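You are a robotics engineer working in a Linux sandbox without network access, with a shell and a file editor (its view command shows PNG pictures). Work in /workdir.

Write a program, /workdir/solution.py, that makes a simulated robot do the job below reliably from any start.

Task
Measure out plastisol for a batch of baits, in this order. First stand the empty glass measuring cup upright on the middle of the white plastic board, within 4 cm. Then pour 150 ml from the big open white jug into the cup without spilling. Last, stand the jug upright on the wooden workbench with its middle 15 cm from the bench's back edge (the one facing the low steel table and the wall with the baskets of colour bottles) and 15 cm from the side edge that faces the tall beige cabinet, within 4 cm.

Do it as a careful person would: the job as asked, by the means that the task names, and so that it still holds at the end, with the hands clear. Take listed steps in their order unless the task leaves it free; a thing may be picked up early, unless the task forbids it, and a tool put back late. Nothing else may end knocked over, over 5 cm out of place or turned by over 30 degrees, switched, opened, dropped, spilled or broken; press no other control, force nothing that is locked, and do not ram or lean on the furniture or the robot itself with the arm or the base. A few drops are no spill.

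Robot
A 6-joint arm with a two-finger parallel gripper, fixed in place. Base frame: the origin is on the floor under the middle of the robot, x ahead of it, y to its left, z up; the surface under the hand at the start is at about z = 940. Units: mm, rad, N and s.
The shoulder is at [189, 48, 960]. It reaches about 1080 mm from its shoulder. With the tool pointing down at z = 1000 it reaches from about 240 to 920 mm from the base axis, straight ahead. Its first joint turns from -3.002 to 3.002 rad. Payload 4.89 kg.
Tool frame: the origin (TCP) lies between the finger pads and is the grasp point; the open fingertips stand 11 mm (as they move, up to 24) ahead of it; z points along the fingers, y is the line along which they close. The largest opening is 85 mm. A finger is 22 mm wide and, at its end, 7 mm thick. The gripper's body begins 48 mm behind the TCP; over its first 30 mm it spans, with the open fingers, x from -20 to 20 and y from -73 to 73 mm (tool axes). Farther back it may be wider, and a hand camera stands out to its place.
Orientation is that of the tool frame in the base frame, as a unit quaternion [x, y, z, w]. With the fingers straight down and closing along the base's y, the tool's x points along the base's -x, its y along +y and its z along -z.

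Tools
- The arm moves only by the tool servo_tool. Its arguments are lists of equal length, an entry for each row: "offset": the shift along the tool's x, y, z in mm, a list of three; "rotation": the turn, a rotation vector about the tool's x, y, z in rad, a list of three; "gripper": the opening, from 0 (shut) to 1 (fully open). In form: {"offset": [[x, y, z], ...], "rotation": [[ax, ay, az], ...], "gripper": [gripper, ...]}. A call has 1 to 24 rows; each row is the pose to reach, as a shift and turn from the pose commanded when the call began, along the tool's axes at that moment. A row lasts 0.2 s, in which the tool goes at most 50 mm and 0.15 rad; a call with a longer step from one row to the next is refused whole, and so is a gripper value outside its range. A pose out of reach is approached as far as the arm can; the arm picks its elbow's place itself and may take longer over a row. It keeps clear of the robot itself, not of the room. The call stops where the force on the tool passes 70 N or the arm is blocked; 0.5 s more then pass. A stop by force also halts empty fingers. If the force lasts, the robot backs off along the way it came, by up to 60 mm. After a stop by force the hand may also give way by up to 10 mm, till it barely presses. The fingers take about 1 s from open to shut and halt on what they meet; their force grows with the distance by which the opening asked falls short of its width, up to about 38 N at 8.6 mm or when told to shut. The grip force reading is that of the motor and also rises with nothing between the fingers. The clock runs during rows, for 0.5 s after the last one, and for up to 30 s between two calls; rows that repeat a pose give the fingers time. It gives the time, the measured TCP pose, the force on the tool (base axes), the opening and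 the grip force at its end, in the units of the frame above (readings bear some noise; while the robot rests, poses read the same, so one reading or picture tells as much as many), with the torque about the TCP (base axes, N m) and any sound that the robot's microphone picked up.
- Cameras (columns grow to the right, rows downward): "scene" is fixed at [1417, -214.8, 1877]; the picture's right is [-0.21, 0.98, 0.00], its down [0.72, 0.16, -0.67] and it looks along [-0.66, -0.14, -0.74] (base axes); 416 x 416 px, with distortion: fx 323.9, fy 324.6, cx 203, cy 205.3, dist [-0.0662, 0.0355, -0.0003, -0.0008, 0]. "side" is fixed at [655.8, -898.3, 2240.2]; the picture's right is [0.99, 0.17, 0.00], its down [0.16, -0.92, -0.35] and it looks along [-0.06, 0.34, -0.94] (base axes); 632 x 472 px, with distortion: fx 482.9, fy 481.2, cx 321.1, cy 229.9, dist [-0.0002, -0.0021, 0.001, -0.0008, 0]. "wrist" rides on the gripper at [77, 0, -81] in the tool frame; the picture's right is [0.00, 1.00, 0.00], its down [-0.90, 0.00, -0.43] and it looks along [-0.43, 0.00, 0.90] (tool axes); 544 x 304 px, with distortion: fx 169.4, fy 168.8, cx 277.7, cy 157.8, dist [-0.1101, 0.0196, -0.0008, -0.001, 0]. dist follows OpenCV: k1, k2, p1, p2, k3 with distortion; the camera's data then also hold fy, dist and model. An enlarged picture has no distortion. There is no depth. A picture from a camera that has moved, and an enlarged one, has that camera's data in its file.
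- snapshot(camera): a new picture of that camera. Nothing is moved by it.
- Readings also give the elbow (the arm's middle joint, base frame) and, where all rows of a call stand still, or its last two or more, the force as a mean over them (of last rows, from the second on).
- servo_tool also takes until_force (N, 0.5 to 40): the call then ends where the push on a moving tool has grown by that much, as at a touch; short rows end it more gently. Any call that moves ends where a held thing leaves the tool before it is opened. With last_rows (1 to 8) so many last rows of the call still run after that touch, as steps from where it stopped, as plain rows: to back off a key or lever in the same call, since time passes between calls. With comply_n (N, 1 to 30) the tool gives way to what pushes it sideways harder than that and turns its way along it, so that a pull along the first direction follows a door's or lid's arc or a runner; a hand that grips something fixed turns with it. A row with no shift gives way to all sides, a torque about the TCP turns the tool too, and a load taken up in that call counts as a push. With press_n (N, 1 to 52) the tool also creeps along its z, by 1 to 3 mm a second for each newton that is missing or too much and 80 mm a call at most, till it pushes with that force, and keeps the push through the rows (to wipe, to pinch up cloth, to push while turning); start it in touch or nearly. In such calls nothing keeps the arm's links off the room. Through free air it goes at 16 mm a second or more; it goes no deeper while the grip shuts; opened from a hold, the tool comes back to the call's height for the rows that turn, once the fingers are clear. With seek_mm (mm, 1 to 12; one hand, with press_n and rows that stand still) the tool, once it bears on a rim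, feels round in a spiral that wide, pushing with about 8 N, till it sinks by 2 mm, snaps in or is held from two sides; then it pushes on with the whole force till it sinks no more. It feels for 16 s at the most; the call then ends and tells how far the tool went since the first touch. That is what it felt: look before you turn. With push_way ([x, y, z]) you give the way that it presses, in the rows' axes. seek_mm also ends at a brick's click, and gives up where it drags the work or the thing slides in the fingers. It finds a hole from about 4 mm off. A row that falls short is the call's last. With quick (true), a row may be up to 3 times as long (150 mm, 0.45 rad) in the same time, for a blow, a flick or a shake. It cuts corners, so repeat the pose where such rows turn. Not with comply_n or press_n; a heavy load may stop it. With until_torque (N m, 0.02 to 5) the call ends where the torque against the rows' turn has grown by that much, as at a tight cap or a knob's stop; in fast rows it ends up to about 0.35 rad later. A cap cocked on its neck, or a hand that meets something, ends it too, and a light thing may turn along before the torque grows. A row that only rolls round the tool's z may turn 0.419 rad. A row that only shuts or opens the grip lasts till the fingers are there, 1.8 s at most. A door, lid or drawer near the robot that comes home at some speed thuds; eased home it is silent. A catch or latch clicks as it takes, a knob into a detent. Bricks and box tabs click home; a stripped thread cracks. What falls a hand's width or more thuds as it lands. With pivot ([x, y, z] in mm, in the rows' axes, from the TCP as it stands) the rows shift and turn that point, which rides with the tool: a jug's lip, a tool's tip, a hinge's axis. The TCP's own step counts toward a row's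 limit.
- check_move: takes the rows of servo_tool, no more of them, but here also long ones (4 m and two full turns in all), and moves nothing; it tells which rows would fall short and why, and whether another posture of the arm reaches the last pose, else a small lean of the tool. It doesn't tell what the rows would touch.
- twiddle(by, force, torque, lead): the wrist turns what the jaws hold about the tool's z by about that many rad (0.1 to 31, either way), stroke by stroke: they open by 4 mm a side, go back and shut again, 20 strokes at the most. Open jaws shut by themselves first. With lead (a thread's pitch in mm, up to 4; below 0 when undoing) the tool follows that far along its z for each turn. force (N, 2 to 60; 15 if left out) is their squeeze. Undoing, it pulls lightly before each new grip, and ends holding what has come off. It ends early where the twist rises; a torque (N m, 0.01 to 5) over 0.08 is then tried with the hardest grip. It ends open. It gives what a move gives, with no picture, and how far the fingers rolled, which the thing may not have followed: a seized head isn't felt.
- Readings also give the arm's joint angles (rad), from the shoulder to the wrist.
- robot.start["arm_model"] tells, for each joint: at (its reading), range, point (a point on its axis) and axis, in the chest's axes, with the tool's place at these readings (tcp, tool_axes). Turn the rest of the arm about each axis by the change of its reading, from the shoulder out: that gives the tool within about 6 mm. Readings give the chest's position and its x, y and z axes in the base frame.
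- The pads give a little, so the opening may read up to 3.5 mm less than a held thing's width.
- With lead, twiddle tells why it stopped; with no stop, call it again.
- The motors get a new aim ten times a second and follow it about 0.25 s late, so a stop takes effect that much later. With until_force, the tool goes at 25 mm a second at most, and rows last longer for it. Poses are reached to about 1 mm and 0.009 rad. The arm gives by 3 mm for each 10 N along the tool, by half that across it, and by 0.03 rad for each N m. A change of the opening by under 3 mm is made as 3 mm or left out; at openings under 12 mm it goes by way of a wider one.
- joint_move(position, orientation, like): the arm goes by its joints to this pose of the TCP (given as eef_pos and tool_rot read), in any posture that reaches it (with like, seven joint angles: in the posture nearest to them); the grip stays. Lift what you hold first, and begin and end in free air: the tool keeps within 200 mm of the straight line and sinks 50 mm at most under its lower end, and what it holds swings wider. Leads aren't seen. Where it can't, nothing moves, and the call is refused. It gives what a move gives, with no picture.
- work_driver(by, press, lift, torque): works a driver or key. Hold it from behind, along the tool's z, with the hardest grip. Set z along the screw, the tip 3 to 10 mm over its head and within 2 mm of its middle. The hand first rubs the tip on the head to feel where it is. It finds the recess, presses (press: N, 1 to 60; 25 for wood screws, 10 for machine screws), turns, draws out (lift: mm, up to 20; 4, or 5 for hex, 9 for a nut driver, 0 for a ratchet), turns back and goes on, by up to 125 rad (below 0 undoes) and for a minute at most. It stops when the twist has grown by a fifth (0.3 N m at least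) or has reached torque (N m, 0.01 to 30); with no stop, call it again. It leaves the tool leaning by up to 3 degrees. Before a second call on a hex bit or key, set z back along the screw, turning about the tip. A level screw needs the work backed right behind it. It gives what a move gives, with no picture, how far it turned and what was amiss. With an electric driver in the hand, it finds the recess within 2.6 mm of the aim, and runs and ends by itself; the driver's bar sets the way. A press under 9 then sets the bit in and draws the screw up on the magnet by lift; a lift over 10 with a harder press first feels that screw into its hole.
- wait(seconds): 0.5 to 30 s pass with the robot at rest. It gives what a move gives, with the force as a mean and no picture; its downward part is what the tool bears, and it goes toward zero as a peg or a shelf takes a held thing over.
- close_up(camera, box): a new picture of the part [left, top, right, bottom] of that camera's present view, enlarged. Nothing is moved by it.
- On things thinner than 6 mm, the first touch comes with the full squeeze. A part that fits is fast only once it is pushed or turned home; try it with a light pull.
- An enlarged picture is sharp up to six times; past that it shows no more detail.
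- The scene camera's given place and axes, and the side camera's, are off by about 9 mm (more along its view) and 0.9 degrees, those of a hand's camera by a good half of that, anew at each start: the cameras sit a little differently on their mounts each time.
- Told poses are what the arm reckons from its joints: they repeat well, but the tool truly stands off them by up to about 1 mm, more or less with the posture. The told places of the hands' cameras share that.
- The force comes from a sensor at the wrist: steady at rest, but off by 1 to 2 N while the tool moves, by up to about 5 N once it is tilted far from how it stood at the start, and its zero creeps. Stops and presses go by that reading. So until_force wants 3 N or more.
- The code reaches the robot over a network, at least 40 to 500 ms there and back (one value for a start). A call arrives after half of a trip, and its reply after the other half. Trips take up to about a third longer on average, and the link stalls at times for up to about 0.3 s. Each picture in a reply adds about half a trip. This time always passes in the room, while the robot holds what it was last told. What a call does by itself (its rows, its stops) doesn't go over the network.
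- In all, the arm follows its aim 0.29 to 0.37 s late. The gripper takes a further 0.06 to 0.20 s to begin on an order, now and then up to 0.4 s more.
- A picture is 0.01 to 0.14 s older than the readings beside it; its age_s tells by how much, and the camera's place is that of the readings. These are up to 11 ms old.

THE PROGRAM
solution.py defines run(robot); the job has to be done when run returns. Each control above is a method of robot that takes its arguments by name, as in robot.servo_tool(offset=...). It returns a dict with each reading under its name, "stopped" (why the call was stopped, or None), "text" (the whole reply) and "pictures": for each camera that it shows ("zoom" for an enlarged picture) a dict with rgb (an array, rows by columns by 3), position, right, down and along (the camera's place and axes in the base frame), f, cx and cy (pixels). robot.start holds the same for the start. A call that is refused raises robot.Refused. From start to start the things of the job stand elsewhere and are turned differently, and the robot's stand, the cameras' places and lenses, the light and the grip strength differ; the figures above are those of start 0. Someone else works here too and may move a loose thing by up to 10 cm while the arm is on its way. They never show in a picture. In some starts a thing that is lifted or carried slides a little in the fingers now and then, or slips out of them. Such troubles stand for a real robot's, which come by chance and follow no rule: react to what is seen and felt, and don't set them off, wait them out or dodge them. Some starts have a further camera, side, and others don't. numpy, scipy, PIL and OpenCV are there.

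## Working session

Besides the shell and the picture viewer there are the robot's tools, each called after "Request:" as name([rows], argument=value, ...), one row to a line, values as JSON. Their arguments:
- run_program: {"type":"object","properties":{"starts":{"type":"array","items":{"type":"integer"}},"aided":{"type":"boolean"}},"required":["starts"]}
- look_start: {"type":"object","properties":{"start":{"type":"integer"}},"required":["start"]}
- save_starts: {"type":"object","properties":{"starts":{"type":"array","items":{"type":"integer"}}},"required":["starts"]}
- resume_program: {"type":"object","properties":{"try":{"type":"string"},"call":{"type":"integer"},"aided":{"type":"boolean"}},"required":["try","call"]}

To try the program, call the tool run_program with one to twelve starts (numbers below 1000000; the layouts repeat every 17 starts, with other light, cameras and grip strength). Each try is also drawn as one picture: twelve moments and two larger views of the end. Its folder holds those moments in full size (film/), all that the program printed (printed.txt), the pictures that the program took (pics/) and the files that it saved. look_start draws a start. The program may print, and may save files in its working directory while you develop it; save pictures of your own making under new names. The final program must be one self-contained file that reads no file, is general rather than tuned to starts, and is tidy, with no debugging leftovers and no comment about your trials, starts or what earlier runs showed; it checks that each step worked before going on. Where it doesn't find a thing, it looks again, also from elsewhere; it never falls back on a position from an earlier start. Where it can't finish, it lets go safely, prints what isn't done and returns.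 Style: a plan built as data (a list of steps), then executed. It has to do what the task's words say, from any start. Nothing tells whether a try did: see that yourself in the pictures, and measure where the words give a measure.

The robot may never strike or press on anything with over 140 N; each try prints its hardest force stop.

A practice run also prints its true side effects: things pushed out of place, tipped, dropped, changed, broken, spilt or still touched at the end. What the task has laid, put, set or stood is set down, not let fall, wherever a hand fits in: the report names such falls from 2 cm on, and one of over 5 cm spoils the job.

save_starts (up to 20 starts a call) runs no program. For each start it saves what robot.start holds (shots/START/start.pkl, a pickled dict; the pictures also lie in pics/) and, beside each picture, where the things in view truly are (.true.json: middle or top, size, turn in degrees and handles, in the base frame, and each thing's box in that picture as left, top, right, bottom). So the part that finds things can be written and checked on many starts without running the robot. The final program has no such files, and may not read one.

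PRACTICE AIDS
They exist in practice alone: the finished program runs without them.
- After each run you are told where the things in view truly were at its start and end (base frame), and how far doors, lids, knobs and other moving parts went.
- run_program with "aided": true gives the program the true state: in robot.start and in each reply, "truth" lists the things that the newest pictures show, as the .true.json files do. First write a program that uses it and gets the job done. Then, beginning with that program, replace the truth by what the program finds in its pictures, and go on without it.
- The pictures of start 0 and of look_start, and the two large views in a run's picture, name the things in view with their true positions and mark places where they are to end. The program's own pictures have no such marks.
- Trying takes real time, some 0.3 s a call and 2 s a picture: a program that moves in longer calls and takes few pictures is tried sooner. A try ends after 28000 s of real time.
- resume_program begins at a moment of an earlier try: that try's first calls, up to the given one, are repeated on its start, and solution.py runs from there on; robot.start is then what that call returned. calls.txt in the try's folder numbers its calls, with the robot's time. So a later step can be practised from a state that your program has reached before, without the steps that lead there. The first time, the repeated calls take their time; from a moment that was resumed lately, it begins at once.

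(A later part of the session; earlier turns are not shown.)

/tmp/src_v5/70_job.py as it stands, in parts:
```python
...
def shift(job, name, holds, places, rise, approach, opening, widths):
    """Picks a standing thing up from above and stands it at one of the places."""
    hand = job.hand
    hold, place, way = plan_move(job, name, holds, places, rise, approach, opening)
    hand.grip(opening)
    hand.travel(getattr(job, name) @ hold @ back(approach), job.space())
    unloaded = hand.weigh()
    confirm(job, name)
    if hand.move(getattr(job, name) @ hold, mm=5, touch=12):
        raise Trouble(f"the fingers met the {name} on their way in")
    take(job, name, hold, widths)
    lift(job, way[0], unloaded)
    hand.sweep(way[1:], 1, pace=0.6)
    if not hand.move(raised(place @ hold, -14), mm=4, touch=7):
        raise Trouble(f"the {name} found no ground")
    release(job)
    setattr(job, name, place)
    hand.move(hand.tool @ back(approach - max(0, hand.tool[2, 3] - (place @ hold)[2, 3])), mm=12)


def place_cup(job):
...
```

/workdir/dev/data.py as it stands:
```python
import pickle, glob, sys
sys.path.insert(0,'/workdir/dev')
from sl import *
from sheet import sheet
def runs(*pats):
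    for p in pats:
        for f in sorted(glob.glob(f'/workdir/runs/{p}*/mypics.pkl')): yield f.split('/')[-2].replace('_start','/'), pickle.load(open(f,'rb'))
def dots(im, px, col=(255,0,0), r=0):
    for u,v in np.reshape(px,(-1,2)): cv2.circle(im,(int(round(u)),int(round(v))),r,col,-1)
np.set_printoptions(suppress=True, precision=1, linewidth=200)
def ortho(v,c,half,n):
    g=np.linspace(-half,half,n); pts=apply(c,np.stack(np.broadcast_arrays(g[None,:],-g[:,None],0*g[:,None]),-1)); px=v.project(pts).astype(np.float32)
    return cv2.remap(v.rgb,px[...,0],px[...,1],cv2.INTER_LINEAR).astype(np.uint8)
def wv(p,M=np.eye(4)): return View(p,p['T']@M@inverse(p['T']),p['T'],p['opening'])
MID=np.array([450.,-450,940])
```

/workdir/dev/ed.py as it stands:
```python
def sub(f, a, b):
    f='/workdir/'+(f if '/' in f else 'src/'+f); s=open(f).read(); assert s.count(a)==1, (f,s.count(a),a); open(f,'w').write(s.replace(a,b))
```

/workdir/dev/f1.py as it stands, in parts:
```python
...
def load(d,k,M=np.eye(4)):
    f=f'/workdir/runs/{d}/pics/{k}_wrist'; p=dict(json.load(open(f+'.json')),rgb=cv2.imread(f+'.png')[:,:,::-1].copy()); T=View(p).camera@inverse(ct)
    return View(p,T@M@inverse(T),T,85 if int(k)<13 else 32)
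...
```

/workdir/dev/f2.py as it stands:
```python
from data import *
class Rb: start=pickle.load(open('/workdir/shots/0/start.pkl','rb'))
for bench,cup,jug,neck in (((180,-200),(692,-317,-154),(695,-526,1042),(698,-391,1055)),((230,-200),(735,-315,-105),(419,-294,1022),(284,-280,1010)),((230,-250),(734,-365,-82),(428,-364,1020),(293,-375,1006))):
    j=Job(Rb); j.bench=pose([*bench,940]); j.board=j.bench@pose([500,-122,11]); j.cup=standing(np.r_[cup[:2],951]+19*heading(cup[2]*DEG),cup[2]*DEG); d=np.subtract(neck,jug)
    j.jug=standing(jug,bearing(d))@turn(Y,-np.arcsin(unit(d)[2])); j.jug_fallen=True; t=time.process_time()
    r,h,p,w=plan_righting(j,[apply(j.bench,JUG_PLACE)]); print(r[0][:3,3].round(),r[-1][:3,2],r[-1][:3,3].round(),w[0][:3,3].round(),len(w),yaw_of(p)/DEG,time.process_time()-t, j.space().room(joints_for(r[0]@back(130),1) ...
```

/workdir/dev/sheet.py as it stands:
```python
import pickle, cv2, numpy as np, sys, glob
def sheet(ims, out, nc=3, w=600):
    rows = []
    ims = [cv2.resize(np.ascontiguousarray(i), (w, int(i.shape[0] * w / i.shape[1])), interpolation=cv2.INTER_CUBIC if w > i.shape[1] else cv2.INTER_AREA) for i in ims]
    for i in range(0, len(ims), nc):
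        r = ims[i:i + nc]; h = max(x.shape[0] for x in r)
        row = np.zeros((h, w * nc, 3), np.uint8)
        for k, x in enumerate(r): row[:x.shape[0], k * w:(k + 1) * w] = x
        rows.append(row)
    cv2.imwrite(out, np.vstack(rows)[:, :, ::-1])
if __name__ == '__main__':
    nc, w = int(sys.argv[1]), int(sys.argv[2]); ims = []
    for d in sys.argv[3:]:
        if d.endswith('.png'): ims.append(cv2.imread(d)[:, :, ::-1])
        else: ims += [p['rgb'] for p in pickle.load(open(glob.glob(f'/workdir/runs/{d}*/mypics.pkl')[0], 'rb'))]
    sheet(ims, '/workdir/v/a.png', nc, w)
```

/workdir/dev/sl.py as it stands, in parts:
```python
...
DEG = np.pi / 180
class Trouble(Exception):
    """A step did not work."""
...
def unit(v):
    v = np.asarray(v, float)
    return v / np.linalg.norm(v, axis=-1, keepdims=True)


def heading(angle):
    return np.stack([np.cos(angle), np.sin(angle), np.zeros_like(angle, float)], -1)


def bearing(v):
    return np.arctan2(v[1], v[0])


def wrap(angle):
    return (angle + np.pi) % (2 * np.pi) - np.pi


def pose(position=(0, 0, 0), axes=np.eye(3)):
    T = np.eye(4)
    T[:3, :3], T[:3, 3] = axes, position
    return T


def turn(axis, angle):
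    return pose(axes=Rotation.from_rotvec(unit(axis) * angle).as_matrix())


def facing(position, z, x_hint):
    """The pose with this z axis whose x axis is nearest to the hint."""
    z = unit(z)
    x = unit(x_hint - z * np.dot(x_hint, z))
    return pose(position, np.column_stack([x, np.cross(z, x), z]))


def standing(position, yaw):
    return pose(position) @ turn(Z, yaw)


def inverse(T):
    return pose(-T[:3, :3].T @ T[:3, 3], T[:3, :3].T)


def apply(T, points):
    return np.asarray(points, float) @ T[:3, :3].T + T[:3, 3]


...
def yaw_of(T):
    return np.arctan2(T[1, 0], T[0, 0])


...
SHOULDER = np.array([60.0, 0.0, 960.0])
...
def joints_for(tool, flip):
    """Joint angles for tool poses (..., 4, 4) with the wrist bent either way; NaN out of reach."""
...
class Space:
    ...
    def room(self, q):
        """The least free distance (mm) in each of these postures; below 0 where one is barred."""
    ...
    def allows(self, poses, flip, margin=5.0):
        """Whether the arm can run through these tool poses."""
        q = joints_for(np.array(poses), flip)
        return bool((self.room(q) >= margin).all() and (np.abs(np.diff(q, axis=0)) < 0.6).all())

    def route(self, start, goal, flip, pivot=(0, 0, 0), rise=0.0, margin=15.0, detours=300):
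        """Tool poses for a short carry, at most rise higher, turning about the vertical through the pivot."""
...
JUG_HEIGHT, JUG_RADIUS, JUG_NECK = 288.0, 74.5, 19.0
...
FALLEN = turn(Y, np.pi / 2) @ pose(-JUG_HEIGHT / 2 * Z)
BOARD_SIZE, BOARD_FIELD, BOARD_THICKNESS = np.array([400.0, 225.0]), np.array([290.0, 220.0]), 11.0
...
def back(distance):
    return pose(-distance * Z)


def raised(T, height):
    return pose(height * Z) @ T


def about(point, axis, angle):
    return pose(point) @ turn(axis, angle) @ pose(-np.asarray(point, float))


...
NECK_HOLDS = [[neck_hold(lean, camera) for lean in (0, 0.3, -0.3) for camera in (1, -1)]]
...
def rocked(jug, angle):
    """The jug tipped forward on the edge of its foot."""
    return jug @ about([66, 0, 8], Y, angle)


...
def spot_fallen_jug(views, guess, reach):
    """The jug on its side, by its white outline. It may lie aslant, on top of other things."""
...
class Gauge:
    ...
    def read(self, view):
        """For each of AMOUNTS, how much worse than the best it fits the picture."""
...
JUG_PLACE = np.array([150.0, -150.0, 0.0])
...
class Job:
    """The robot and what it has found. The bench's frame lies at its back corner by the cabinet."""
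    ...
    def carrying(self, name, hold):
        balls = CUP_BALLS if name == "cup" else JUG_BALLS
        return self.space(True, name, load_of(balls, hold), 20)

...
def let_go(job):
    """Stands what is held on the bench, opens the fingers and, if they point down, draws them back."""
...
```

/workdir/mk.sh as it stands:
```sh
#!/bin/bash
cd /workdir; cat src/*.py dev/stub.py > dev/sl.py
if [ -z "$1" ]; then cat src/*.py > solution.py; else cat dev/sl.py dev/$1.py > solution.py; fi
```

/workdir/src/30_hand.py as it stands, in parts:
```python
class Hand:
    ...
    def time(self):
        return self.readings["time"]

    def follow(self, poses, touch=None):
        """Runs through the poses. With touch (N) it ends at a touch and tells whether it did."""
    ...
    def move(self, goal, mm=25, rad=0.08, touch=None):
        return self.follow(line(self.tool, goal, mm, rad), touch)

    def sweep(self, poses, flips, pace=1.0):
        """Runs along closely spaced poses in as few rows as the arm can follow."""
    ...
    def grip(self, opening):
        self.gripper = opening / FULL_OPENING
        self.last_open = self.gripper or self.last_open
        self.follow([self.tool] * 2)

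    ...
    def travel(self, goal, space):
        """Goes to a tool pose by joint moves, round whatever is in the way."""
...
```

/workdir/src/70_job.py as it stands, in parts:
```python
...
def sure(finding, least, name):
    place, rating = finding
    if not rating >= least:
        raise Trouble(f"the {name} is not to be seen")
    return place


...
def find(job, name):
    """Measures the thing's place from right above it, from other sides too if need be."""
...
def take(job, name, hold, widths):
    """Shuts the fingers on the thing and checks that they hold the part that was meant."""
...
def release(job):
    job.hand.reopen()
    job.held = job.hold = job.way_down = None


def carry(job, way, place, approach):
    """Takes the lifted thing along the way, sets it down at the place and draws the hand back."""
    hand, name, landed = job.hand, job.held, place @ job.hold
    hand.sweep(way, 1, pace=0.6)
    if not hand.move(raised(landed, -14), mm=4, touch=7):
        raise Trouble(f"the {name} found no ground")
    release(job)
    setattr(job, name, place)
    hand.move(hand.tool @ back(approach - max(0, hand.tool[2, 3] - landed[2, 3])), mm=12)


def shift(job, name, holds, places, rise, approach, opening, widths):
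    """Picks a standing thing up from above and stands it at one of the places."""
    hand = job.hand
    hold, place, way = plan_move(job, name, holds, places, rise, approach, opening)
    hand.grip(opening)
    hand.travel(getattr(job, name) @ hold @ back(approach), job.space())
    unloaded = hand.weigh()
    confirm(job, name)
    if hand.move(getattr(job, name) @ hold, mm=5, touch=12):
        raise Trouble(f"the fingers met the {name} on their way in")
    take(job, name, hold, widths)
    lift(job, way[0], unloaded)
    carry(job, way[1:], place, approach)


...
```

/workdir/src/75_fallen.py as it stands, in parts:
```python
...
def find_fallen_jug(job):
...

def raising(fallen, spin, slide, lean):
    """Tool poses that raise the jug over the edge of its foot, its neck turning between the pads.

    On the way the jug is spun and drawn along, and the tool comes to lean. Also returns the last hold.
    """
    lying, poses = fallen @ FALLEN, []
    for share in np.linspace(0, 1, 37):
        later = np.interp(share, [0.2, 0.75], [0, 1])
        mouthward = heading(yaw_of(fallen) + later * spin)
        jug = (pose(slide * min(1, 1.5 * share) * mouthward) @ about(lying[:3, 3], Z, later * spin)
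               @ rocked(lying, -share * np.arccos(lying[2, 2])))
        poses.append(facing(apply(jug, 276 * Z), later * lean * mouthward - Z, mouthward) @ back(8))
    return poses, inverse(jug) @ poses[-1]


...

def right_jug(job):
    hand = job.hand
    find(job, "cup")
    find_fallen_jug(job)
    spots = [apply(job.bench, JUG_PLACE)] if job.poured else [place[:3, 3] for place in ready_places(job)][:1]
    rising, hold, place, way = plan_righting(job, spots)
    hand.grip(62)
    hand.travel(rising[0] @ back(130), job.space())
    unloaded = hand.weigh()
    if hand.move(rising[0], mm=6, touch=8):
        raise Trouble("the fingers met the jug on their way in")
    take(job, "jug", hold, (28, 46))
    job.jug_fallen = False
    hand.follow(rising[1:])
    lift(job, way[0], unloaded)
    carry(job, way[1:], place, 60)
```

View /workdir/runs/077_start234/film.png

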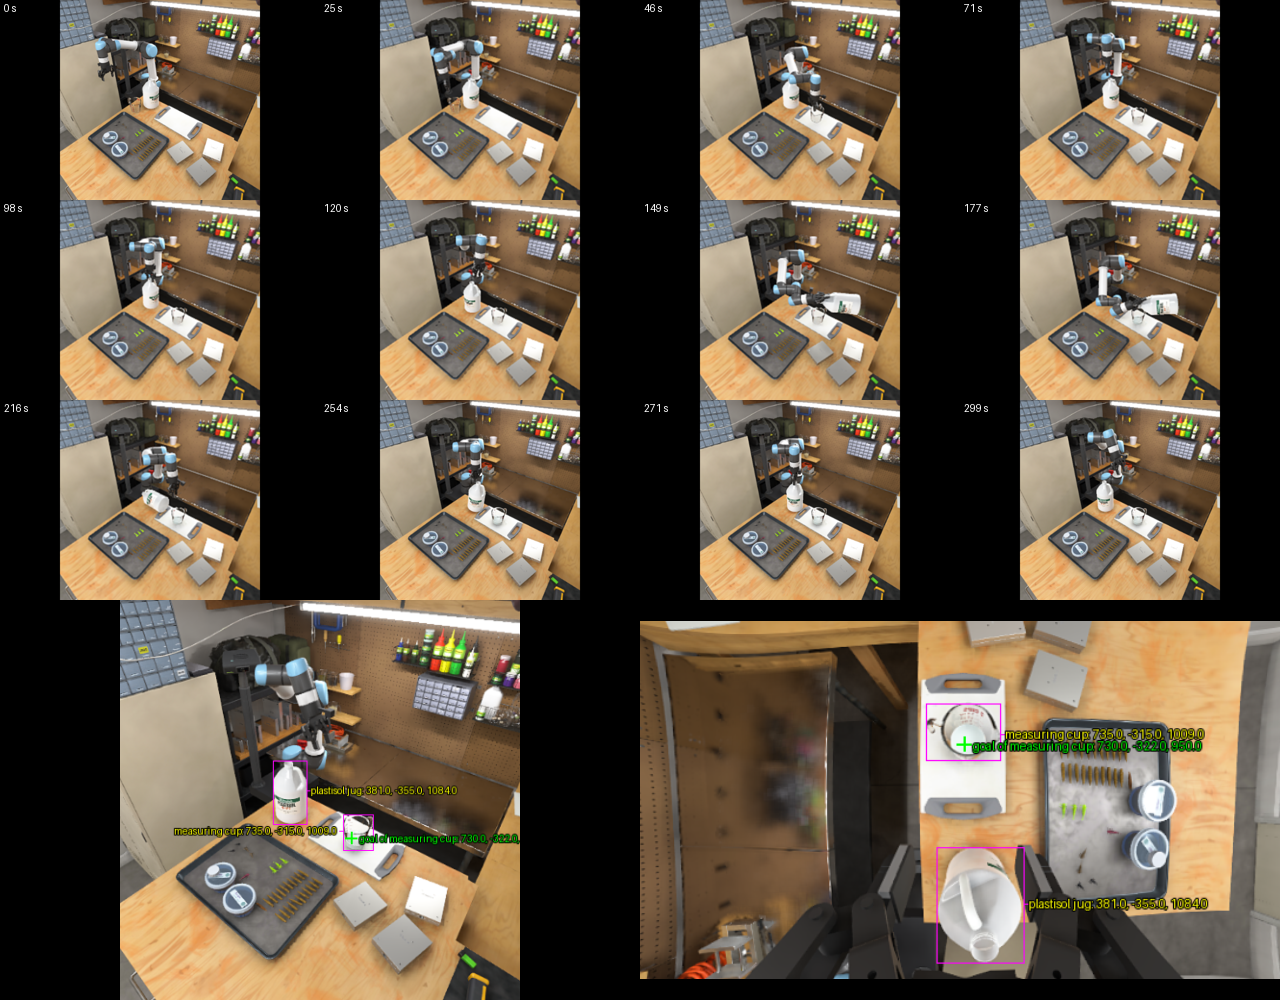

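```bash
cd /workdir; cp src/75_fallen.py /tmp/75_fallen_a.py; python - <<'E'
s=open('src/75_fallen.py').read()
a=s.index('def raising('); b=s.index('def right_jug')
s=s[:a]+'''def raising(fallen, spin, slide, leans):
    """Tool poses that raise the jug by its neck over the edge of its foot, and the hold at their end.

    On the way the jug is spun and drawn along, and the tool goes from one lean (degrees) to the other.
    By what that falls short of a right angle, the neck turns between the pads.
    """
    lying, poses = fallen @ FALLEN, []
    for share in np.linspace(0, 1, 37):
        spun = spin * np.interp(share, [0.2, 0.75], [0, 1])
        mouthward = heading(yaw_of(fallen) + spun)
        jug = (pose(slide * min(1, 1.5 * share) * mouthward) @ about(lying[:3, 3], Z, spun)
               @ rocked(lying, -share * np.arccos(lying[2, 2])))
        tool = facing([0, 0, 0], np.tan(np.interp(share, [0, 1], leans) * DEG) * mouthward - Z, mouthward)
        pad_corner = 11 * np.abs(jug[:3, 2] @ tool[:3, [0, 2]]).sum()
        poses.append(pose(apply(jug, (269 + pad_corner) * Z)) @ tool @ back(7))
    return poses, inverse(jug) @ poses[-1]


def plan_righting(job, spots):
    """The raising that drags the jug least, its hold, a place at one of the spots and the way there."""
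    bare = job.space(True, "jug", opening=50)
    inward = wrap(bearing(SHOULDER - (job.jug @ FALLEN)[:3, 3]) - yaw_of(job.jug))
    all_leans = sorted(product((-45, -30, -15, 0), range(45, -31, -15)), key=lambda leans: np.subtract(*leans))
    for slide, spin, leans, spot in product(range(0, 220, 30), (0, inward), all_leans, spots):
        rising, hold = raising(job.jug, spin, slide, leans)
        foot = (rising[-1] @ inverse(hold))[2, 3]
        height = max(foot + 20, spot[2] + 45)
        start, space = raised(rising[-1], height - foot), job.carrying("jug", hold)
        if bare.allows([rising[0] @ back(130)] + rising, 1, -8) and space.allows([start], 1, 25):
            for angle in (0, 0.8, -0.8):
                place = standing(spot, yaw_of(job.jug) + spin + angle)
                way = space.route(start, raised(place @ hold, height - spot[2]), 1, inverse(hold)[:3, 3])
                if way and bare.allows([place @ hold, place @ hold @ back(60)], 1):
                    return rising, hold, place, [start] + way
    raise Trouble("the arm finds no way to raise the jug")


'''+s[b:]
open('src/75_fallen.py','w').write(s)
E
./mk.sh d8; cd dev; sed -i 's/print(r\[0\]\[:3,3\].round(),/print(r[0][:3,3].round(),r[0][:3,2].round(2),/' f2.py; cat >> f2.py <<'E'
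    print('   room', j.space(True,'jug',opening=50).room(joints_for(np.array(r),1)).round())
E
python f2.py
```

```text
Traceback (most recent call last):
  File "/workdir/dev/f2.py", line 6, in <module>
    r,h,p,w=plan_righting(j,[apply(j.bench,JUG_PLACE)]); print(r[0][:3,3].round(),r[0][:3,2].round(2),r[-1][:3,2],r[-1][:3,3].round(),w[0][:3,3].round(),len(w),yaw_of(p)/DEG,time.process_time()-t, j.space().room(joints_for(r[0]@back(130),1)))
            ~~~~~~~~~~~~~^^^^^^^^^^^^^^^^^^^^^^^^^^^^^^
  File "/workdir/dev/sl.py", line 1463, in plan_righting
    raise Trouble("the arm finds no way to raise the jug")
sl.Trouble: the arm finds no way to raise the jug
```

```bash
cd /workdir/dev; cat > f2.py <<'E'
from data import *
class Rb: start=pickle.load(open('/workdir/shots/0/start.pkl','rb'))
def mk(bench,cup,jug,neck):
    j=Job(Rb); j.bench=pose([*bench,940]); j.board=j.bench@pose([500,-122,11]); j.cup=standing(np.r_[cup[:2],951]+19*heading(cup[2]*DEG),cup[2]*DEG); d=np.subtract(neck,jug)
    j.jug=standing(jug,bearing(d))@turn(Y,-np.arcsin(unit(d)[2])); j.jug_fallen=True; return j
cases=[((180,-200),(692,-317,-154),(695,-526,1042),(698,-391,1055)),((230,-200),(735,-315,-105),(419,-294,1022),(284,-280,1010)),((230,-250),(734,-365,-82),(428,-364,1020),(293,-375,1006))]
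cases+=[((230,-200),(735,-315,-105),(420,-370,1015),tuple(np.array((420,-370,1015))+135*heading(a*DEG))) for a in range(0,360,45)]
for c in cases:
    j=mk(*c); t=time.process_time()
    try: r,h,p,w=plan_righting(j,[apply(j.bench,JUG_PLACE)])
    except Trouble as e: print(e,time.process_time()-t); continue
    m=heading(yaw_of(j.jug)); e=r[-1]@inverse(h)
    print(round(yaw_of(j.jug)/DEG),r[0][:3,3].round(),'leans',round(np.arcsin(r[0][:3,2]@m)/DEG),round(np.arcsin(r[-1][2,0])/DEG),'foot',(j.jug@FALLEN)[:3,3].round(),e[:3,3].round(),len(w),'%.1f s'%(time.process_time()-t), j.space().room(joints_for(r[0]@back(130),1)).round(),'room', j.space(True,'jug',opening=50).room(joints_for(np.array(r),1)).min().round(), 'bend',joints_for(np.array(r),1)[:,4].min().round(2))
E
python f2.py
```

```text
the arm finds no way to raise the jug 1.616693605
174 [ 277. -279. 1016.] leans -30 15 foot [ 562. -309. 1035.] [ 565. -309.  960.] 17 0.5 s [3.] room 38.0 bend 1.05
-175 [ 286. -376. 1012.] leans -30 15 foot [ 571. -352. 1035.] [ 546. -354.  960.] 16 0.7 s [24.] room 41.0 bend 1.05
0 [ 560. -370. 1022.] leans -15 -30 foot [ 276. -370. 1015.] [ 218. -370.  941.] 15 0.1 s [63.] room -2.0 bend 1.75
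45 [ 523. -267. 1020.] leans -45 45 foot [ 318. -472. 1015.] [ 277. -513.  941.] 18 0.0 s [20.] room 17.0 bend 1.09
90 [ 420. -226. 1021.] leans -30 0 foot [ 420. -514. 1015.] [ 420. -572.  941.] 20 0.1 s [21.] room 44.0 bend 1.57
135 [ 321. -271. 1022.] leans -15 -15 foot [ 522. -472. 1015.] [ 563. -513.  941.] 22 0.1 s [61.] room 48.0 bend 1.45
180 [ 276. -370. 1021.] leans -30 15 foot [ 564. -370. 1015.] [ 562. -370.  941.] 17 0.5 s [17.] room 42.0 bend 1.05
-135 [ 317. -473. 1020.] leans -45 15 foot [ 522. -268. 1015.] [ 563. -227.  941.] 20 0.0 s [51.] room 48.0 bend 1.05
-90 [ 420. -510. 1022.] leans -15 15 foot [ 420. -226. 1015.] [ 420. -168.  941.] 17 0.1 s [52.] room 37.0 bend 1.48
-45 [ 519. -469. 1022.] leans -15 -30 foot [ 318. -268. 1015.] [ 277. -227.  941.] 15 0.1 s [6.] room 9.0 bend 1.62
```

```bash
cd /workdir; ./mk.sh d8; awk 'length>110{print FILENAME": "FNR}' src/*.py
```

```text
src/75_fallen.py: 34
```

Request:
resume_program(try="074_start234", call=122, aided=true)

```text
start 234: the program ran to its end; ended at 289 s after 59 calls; force stops 0; side effects: jug was dropped, not set down; picture: runs/078_start234/film.png
truly, at the start (base frame, mm): measuring cup middle [320.0, -450.0, 998.0], turned 0.0 degrees; white board top [730.0, -322.0, 950.0], turned 0.0 degrees; plastisol jug middle [395.0, -292.0, 1084.0], turned -98.0 degrees; workbench top top [720.0, -580.0, 940.0], turned 0.0 degrees; brown stonefly middle [392.0, -650.0, 947.0], turned 170.0 degrees; brown stonefly middle [434.0, -658.0, 947.0], turned 150.0 degrees
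truly, at the end (base frame, mm): measuring cup middle [735.0, -315.0, 1009.0], turned -105.0 degrees; white board top [730.0, -322.0, 950.0], turned 0.0 degrees; plastisol jug middle [400.0, -349.0, 1084.0], turned -150.0 degrees; workbench top top [720.0, -580.0, 940.0], turned 0.0 degrees
fallen [ 420. -293. 1023.] [ 285. -280. 1011.] 0.54
fallen [ 419. -294. 1021.] [ 285. -280. 1012.] 0.57
taken [ 277. -278. 1018.] 37.4 [-0.6, -1.1, -1.2] [0.15, -0.15, 0.07] (array([143., -14.,   2.]), [904.0, 1133.0])
before lift [ 566. -310. 1251.] 36.4 [-0.8, 1.1, 10.8] [0.01, -0.04, 0.05] (array([ -16.,    4., -146.]), [941.0, 1268.0])
lifted 2.5 [ 567. -310. 1269.] 35.6 [0.1, 0.4, -3.2] [-0.06, -0.03, 0.03] (array([   2.,    1., -149.]), [968.0, 1272.0])
Could not stand the fallen jug up again: stopped in row 8: the held thing left the tool; the commanded pose is now the measured one.
release [ 385. -357. 1275.] 0.0 [0.5, 0.7, 0.4] [-0.07, 0.03, 0.05] (array([  15.,    8., -191.]), [940.0, 1228.0])
Done: about 148 ml poured; the cup stands 3 mm and the jug 19 mm from their places.
```

```bash
cd /workdir; python - <<'E'
s=open('src/75_fallen.py').read()
a=s.index('def raising(')
s=s[:a]+'''def raising(fallen, spin, slide, leans):
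    """Tool poses that raise the jug by its neck over the edge of its foot, and where it then stands.

    On the way the jug is spun and drawn along, and the tool goes from one lean (degrees) to the other.
    By what that falls short of a right angle, the neck turns between the pads.
    """
    lying, poses = fallen @ FALLEN, []
    for share in np.linspace(0, 1, 37):
        spun = spin * np.interp(share, [0.2, 0.75], [0, 1])
        mouthward = heading(yaw_of(fallen) + spun)
        jug = (pose(slide * min(1, 1.5 * share) * mouthward) @ about(lying[:3, 3], Z, spun)
               @ rocked(lying, -share * np.arccos(lying[2, 2])))
        tool = facing([0, 0, 0], np.tan(np.interp(share, [0, 1], leans) * DEG) * mouthward - Z, mouthward)
        pad_corner = 11 * np.abs(jug[:3, 2] @ tool[:3, [0, 2]]).sum()
        poses.append(pose(apply(jug, (267 + pad_corner) * Z)) @ tool @ back(4))
    return poses, jug


def plan_righting(job):
    """The raising that drags the jug least and leaves it where the arm can lift it."""
    bare = job.space(True, "jug", opening=50)
    inward = wrap(bearing(SHOULDER - (job.jug @ FALLEN)[:3, 3]) - yaw_of(job.jug))
    pairs = sorted(product((-45, -30, -15, 0), range(45, -31, -15)), key=lambda pair: pair[0] - pair[1])
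    for slide, spin, leans in product(range(0, 220, 30), (0, inward), pairs):
        rising, jug = raising(job.jug, spin, slide, leans)
        if bare.allows([rising[0] @ back(130)] + rising + [rising[-1] @ back(60)], 1, 0) and any(
                job.carrying("jug", hold).allows([raised(jug @ hold, 45)], 1, 25) for hold in NECK_HOLDS[0]):
            return rising, jug
    raise Trouble("the arm finds no way to raise the jug")


def right_jug(job):
    hand = job.hand
    find(job, "cup")
    find_fallen_jug(job)
    rising, upright = plan_righting(job)
    hand.grip(62)
    hand.travel(rising[0] @ back(130), job.space())
    if hand.move(rising[0], mm=6, touch=8):
        raise Trouble("the fingers met the jug on their way in")
    take(job, "jug", inverse(upright) @ rising[-1], (28, 46))
    job.jug_fallen = False
    hand.follow(rising[1:])
    let_go(job)


'''
open('src/75_fallen.py','w').write(s)
import sys; sys.path.insert(0,'dev')
from ed import sub
# carry() is only used by shift again
s=open('src/70_job.py').read()
a=s.index('def carry(job'); b=s.index('def shift(job')
s=s[:a]+s[b:]
s=s.replace('''    carry(job, way[1:], place, approach)
''','''    hand.sweep(way[1:], 1, pace=0.6)
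    landed = place @ hold
    if not hand.move(raised(landed, -14), mm=4, touch=7):
        raise Trouble(f"the {name} found no ground")
    release(job)
    setattr(job, name, place)
    hand.move(hand.tool @ back(approach - max(0, hand.tool[2, 3] - landed[2, 3])), mm=12)
''')
open('src/70_job.py','w').write(s)
E
diff /tmp/src_v5/70_job.py src/70_job.py; ./mk.sh d8; awk 'length>110{print FILENAME": "FNR}' src/*.py; cd dev; sed -i 's/r,h,p,w=plan_righting(j,\[apply(j.bench,JUG_PLACE)\])/r,e=plan_righting(j); w=[]/; s/; e=r\[-1\]@inverse(h)//' f2.py; python f2.py
```

```text
22c22
<         self.jug_on_board = self.poured = self.checked = False
---
>         self.jug_on_board = self.jug_lifted = self.jug_fallen = self.poured = self.checked = False
32a33,34
>         if self.jug_fallen:
>             shapes["jug"] = [(-75, 90, 75), (0, 78, 75), (50, 72, 78), (125, 25, 25)]
78c80,84
<     job.jug = sure(spot_jug_body(views, middle, 330), 0.28, "jug")
---
>     jug, rating = spot_jug_body(views, middle, 330)
>     job.jug_fallen = rating < 0.28
>     if job.jug_fallen and job.jug_lifted:
>         jug, rating = spot_fallen_jug(views, raised(middle, JUG_RADIUS + BOARD_THICKNESS), 400)
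>     job.jug = sure((jug, rating), 0.28, "jug")
200a207
>     job.jug_lifted |= name == "jug"
230c237,238
<     if not hand.move(raised(place @ hold, -14), mm=4, touch=7):
---
>     landed = place @ hold
>     if not hand.move(raised(landed, -14), mm=4, touch=7):
234c242
<     hand.move(hand.tool @ back(approach - max(0, hand.tool[2, 3] - (place @ hold)[2, 3])), mm=12)
---
>     hand.move(hand.tool @ back(approach - max(0, hand.tool[2, 3] - landed[2, 3])), mm=12)
the arm finds no way to raise the jug 1.4736996599999999
174 [ 281. -280. 1013.] leans -30 15 foot [ 562. -309. 1035.] [ 565. -309.  960.] 0 0.5 s [5.] room 40.0 bend 1.05
-175 [ 290. -375. 1009.] leans -30 0 foot [ 571. -352. 1035.] [ 576. -352.  960.] 0 0.5 s [26.] room 39.0 bend 1.05
0 [ 554. -370. 1019.] leans 0 -15 foot [ 276. -370. 1015.] [ 218. -370.  941.] 0 0.1 s [42.] room 30.0 bend 1.57
45 [ 520. -270. 1018.] leans -45 45 foot [ 318. -472. 1015.] [ 277. -513.  941.] 0 0.0 s [20.] room 17.0 bend 1.08
90 [ 420. -230. 1018.] leans -30 0 foot [ 420. -514. 1015.] [ 420. -572.  941.] 0 0.1 s [22.] room 44.0 bend 1.57
135 [ 323. -273. 1019.] leans -15 -15 foot [ 522. -472. 1015.] [ 563. -513.  941.] 0 0.1 s [59.] room 48.0 bend 1.46
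180 [ 280. -370. 1018.] leans -30 0 foot [ 564. -370. 1015.] [ 562. -370.  941.] 0 0.5 s [18.] room 43.0 bend 1.05
-135 [ 320. -470. 1018.] leans -45 30 foot [ 522. -268. 1015.] [ 563. -227.  941.] 0 0.0 s [51.] room 18.0 bend 1.04
-90 [ 420. -508. 1019.] leans -15 30 foot [ 420. -226. 1015.] [ 420. -168.  941.] 0 0.0 s [52.] room 22.0 bend 1.48
-45 [ 517. -467. 1019.] leans -15 0 foot [ 318. -268. 1015.] [ 277. -227.  941.] 0 0.1 s [6.] room 9.0 bend 1.57
```

```bash
cd /workdir; python - <<'E'
import sys; sys.path.insert(0,'dev')
from ed import sub
sub('70_job.py','''    job.jug_fallen = rating < 0.28
    if job.jug_fallen and job.jug_lifted:
        jug, rating = spot_fallen_jug(views, raised(middle, JUG_RADIUS + BOARD_THICKNESS), 400)
    job.jug = sure((jug, rating), 0.28, "jug")
''','''    fallen = rating < 0.28 and job.jug_lifted
    if fallen:
        jug, rating = spot_fallen_jug(views, raised(middle, JUG_RADIUS + BOARD_THICKNESS), 400)
    job.jug, job.jug_fallen = sure((jug, rating), 0.28, "jug"), fallen
''')
sub('75_fallen.py','''    """The raising that drags the jug least and leaves it where the arm can lift it."""''','''    """The raising that drags the jug least and leaves it well on the bench, where the arm can lift it."""''')
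sub('75_fallen.py','''        if bare.allows([rising[0] @ back(130)] + rising + [rising[-1] @ back(60)], 1, 0) and any(
                job.carrying("jug", hold).allows([raised(jug @ hold, 45)], 1, 25) for hold in NECK_HOLDS[0]):
            return rising, jug
''','''        x, y, _ = apply(inverse(job.bench), jug[:3, 3])
        if min(x, -y) > 60 and bare.allows([rising[0] @ back(130)] + rising + [rising[-1] @ back(60)], 1, 0):
            lifted = raised(jug, 45)
            if any(job.carrying("jug", hold).allows([lifted @ hold], 1, 25) for hold in NECK_HOLDS[0]):
                return rising, jug
''')
E
./mk.sh d8; awk 'length>110{print FILENAME": "FNR}' src/*.py; cd dev; python f2.py
```

```text
the arm finds no way to raise the jug 1.5292395550000002
174 [ 281. -280. 1013.] leans -30 15 foot [ 562. -309. 1035.] [ 565. -309.  960.] 0 0.5 s [5.] room 40.0 bend 1.05
-175 [ 290. -375. 1009.] leans -30 0 foot [ 571. -352. 1035.] [ 576. -352.  960.] 0 0.5 s [26.] room 39.0 bend 1.05
0 [ 554. -370. 1019.] leans 0 30 foot [ 276. -370. 1015.] [ 305. -420.  941.] 0 0.1 s [42.] room 23.0 bend 1.36
45 [ 520. -270. 1018.] leans -45 15 foot [ 318. -472. 1015.] [ 346. -523.  941.] 0 0.1 s [20.] room 17.0 bend 1.56
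90 [ 420. -230. 1018.] leans -30 0 foot [ 420. -514. 1015.] [ 420. -572.  941.] 0 0.0 s [22.] room 44.0 bend 1.57
135 [ 323. -273. 1019.] leans -15 -15 foot [ 522. -472. 1015.] [ 563. -513.  941.] 0 0.1 s [59.] room 48.0 bend 1.46
180 [ 280. -370. 1018.] leans -30 0 foot [ 564. -370. 1015.] [ 562. -370.  941.] 0 0.5 s [18.] room 43.0 bend 1.05
-135 [ 320. -470. 1018.] leans -45 15 foot [ 522. -268. 1015.] [ 546. -282.  941.] 0 0.3 s [51.] room 34.0 bend 1.04
-90 [ 420. -508. 1019.] leans -15 45 foot [ 420. -226. 1015.] [ 420. -288.  941.] 0 0.6 s [52.] room 37.0 bend 1.48
-45 [ 517. -467. 1019.] leans -15 45 foot [ 318. -268. 1015.] [ 358. -310.  941.] 0 0.1 s [6.] room 9.0 bend 1.32
```

Request:
resume_program(try="074_start234", call=122, aided=true)

```text
start 234: the program ran to its end; ended at 323 s after 86 calls; force stops 0; side effects: none; picture: runs/079_start234/film.png
truly, at the start (base frame, mm): measuring cup middle [320.0, -450.0, 998.0], turned 0.0 degrees; white board top [730.0, -322.0, 950.0], turned 0.0 degrees; plastisol jug middle [395.0, -292.0, 1084.0], turned -98.0 degrees; workbench top top [720.0, -580.0, 940.0], turned 0.0 degrees; brown stonefly middle [392.0, -650.0, 947.0], turned 170.0 degrees; brown stonefly middle [434.0, -658.0, 947.0], turned 150.0 degrees
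truly, at the end (base frame, mm): measuring cup middle [735.0, -315.0, 1009.0], turned -105.0 degrees; white board top [730.0, -322.0, 950.0], turned 0.0 degrees; plastisol jug middle [385.0, -356.0, 1084.0], turned -154.0 degrees; workbench top top [720.0, -580.0, 940.0], turned 0.0 degrees
fallen [ 420. -293. 1023.] [ 285. -280. 1011.] 0.54
fallen [ 419. -294. 1021.] [ 284. -280. 1011.] 0.57
taken [ 280. -279. 1015.] 38.2 [0.0, -1.0, -1.1] [0.12, -0.09, 0.04] (array([140., -13.,   4.]), [904.0, 1133.0])
Could not stand the fallen jug up again: stopped in row 4: the held thing left the tool; the commanded pose is now the measured one.
release [ 459. -298. 1249.] 0.0 [-0.3, 0.1, 0.2] [-0.03, 0.06, 0.0] (array([  13.,   -1., -159.]), [935.0, 1244.0])
taken [ 455. -297. 1228.] 37.4 [0.4, -0.8, 0.4] [-0.06, -0.09, 0.01] (array([  -1.,   -1., -144.]), [940.0, 1228.0])
before lift [ 455. -297. 1228.] 37.4 [0.4, -0.8, 0.4] [-0.06, -0.09, 0.01] (array([  -1.,   -1., -144.]), [940.0, 1228.0])
Could not stand the jug 15 cm from the bench's back and side edges: stopped in row 4: the held thing left the tool; the commanded pose is now the measured one.
release [ 454. -297. 1258.] 0.0 [0.7, -0.1, -0.3] [0.02, 0.06, 0.0] (array([  -2.,   -0., -174.]), [940.0, 1228.0])
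taken [ 452. -295. 1228.] 37.4 [-0.1, -1.1, 0.0] [-0.01, -0.08, 0.01] (array([  -0.,    0., -144.]), [940.0, 1228.0])
before lift [ 452. -295. 1228.] 37.4 [-0.1, -1.1, 0.0] [-0.01, -0.08, 0.01] (array([  -0.,    0., -144.]), [940.0, 1228.0])
lifted 4.2 [ 452. -296. 1257.] 37.4 [-0.1, -0.2, -4.4] [0.03, -0.05, -0.01] (array([   2.,    1., -144.]), [968.0, 1258.0])
release [ 383. -356. 1228.] 37.4 [0.5, 0.0, -2.3] [0.0, 0.01, 0.03] (array([   1.,    0., -144.]), [940.0, 1229.0])
Done: about 148 ml poured; the cup stands 3 mm and the jug 2 mm from their places.
```

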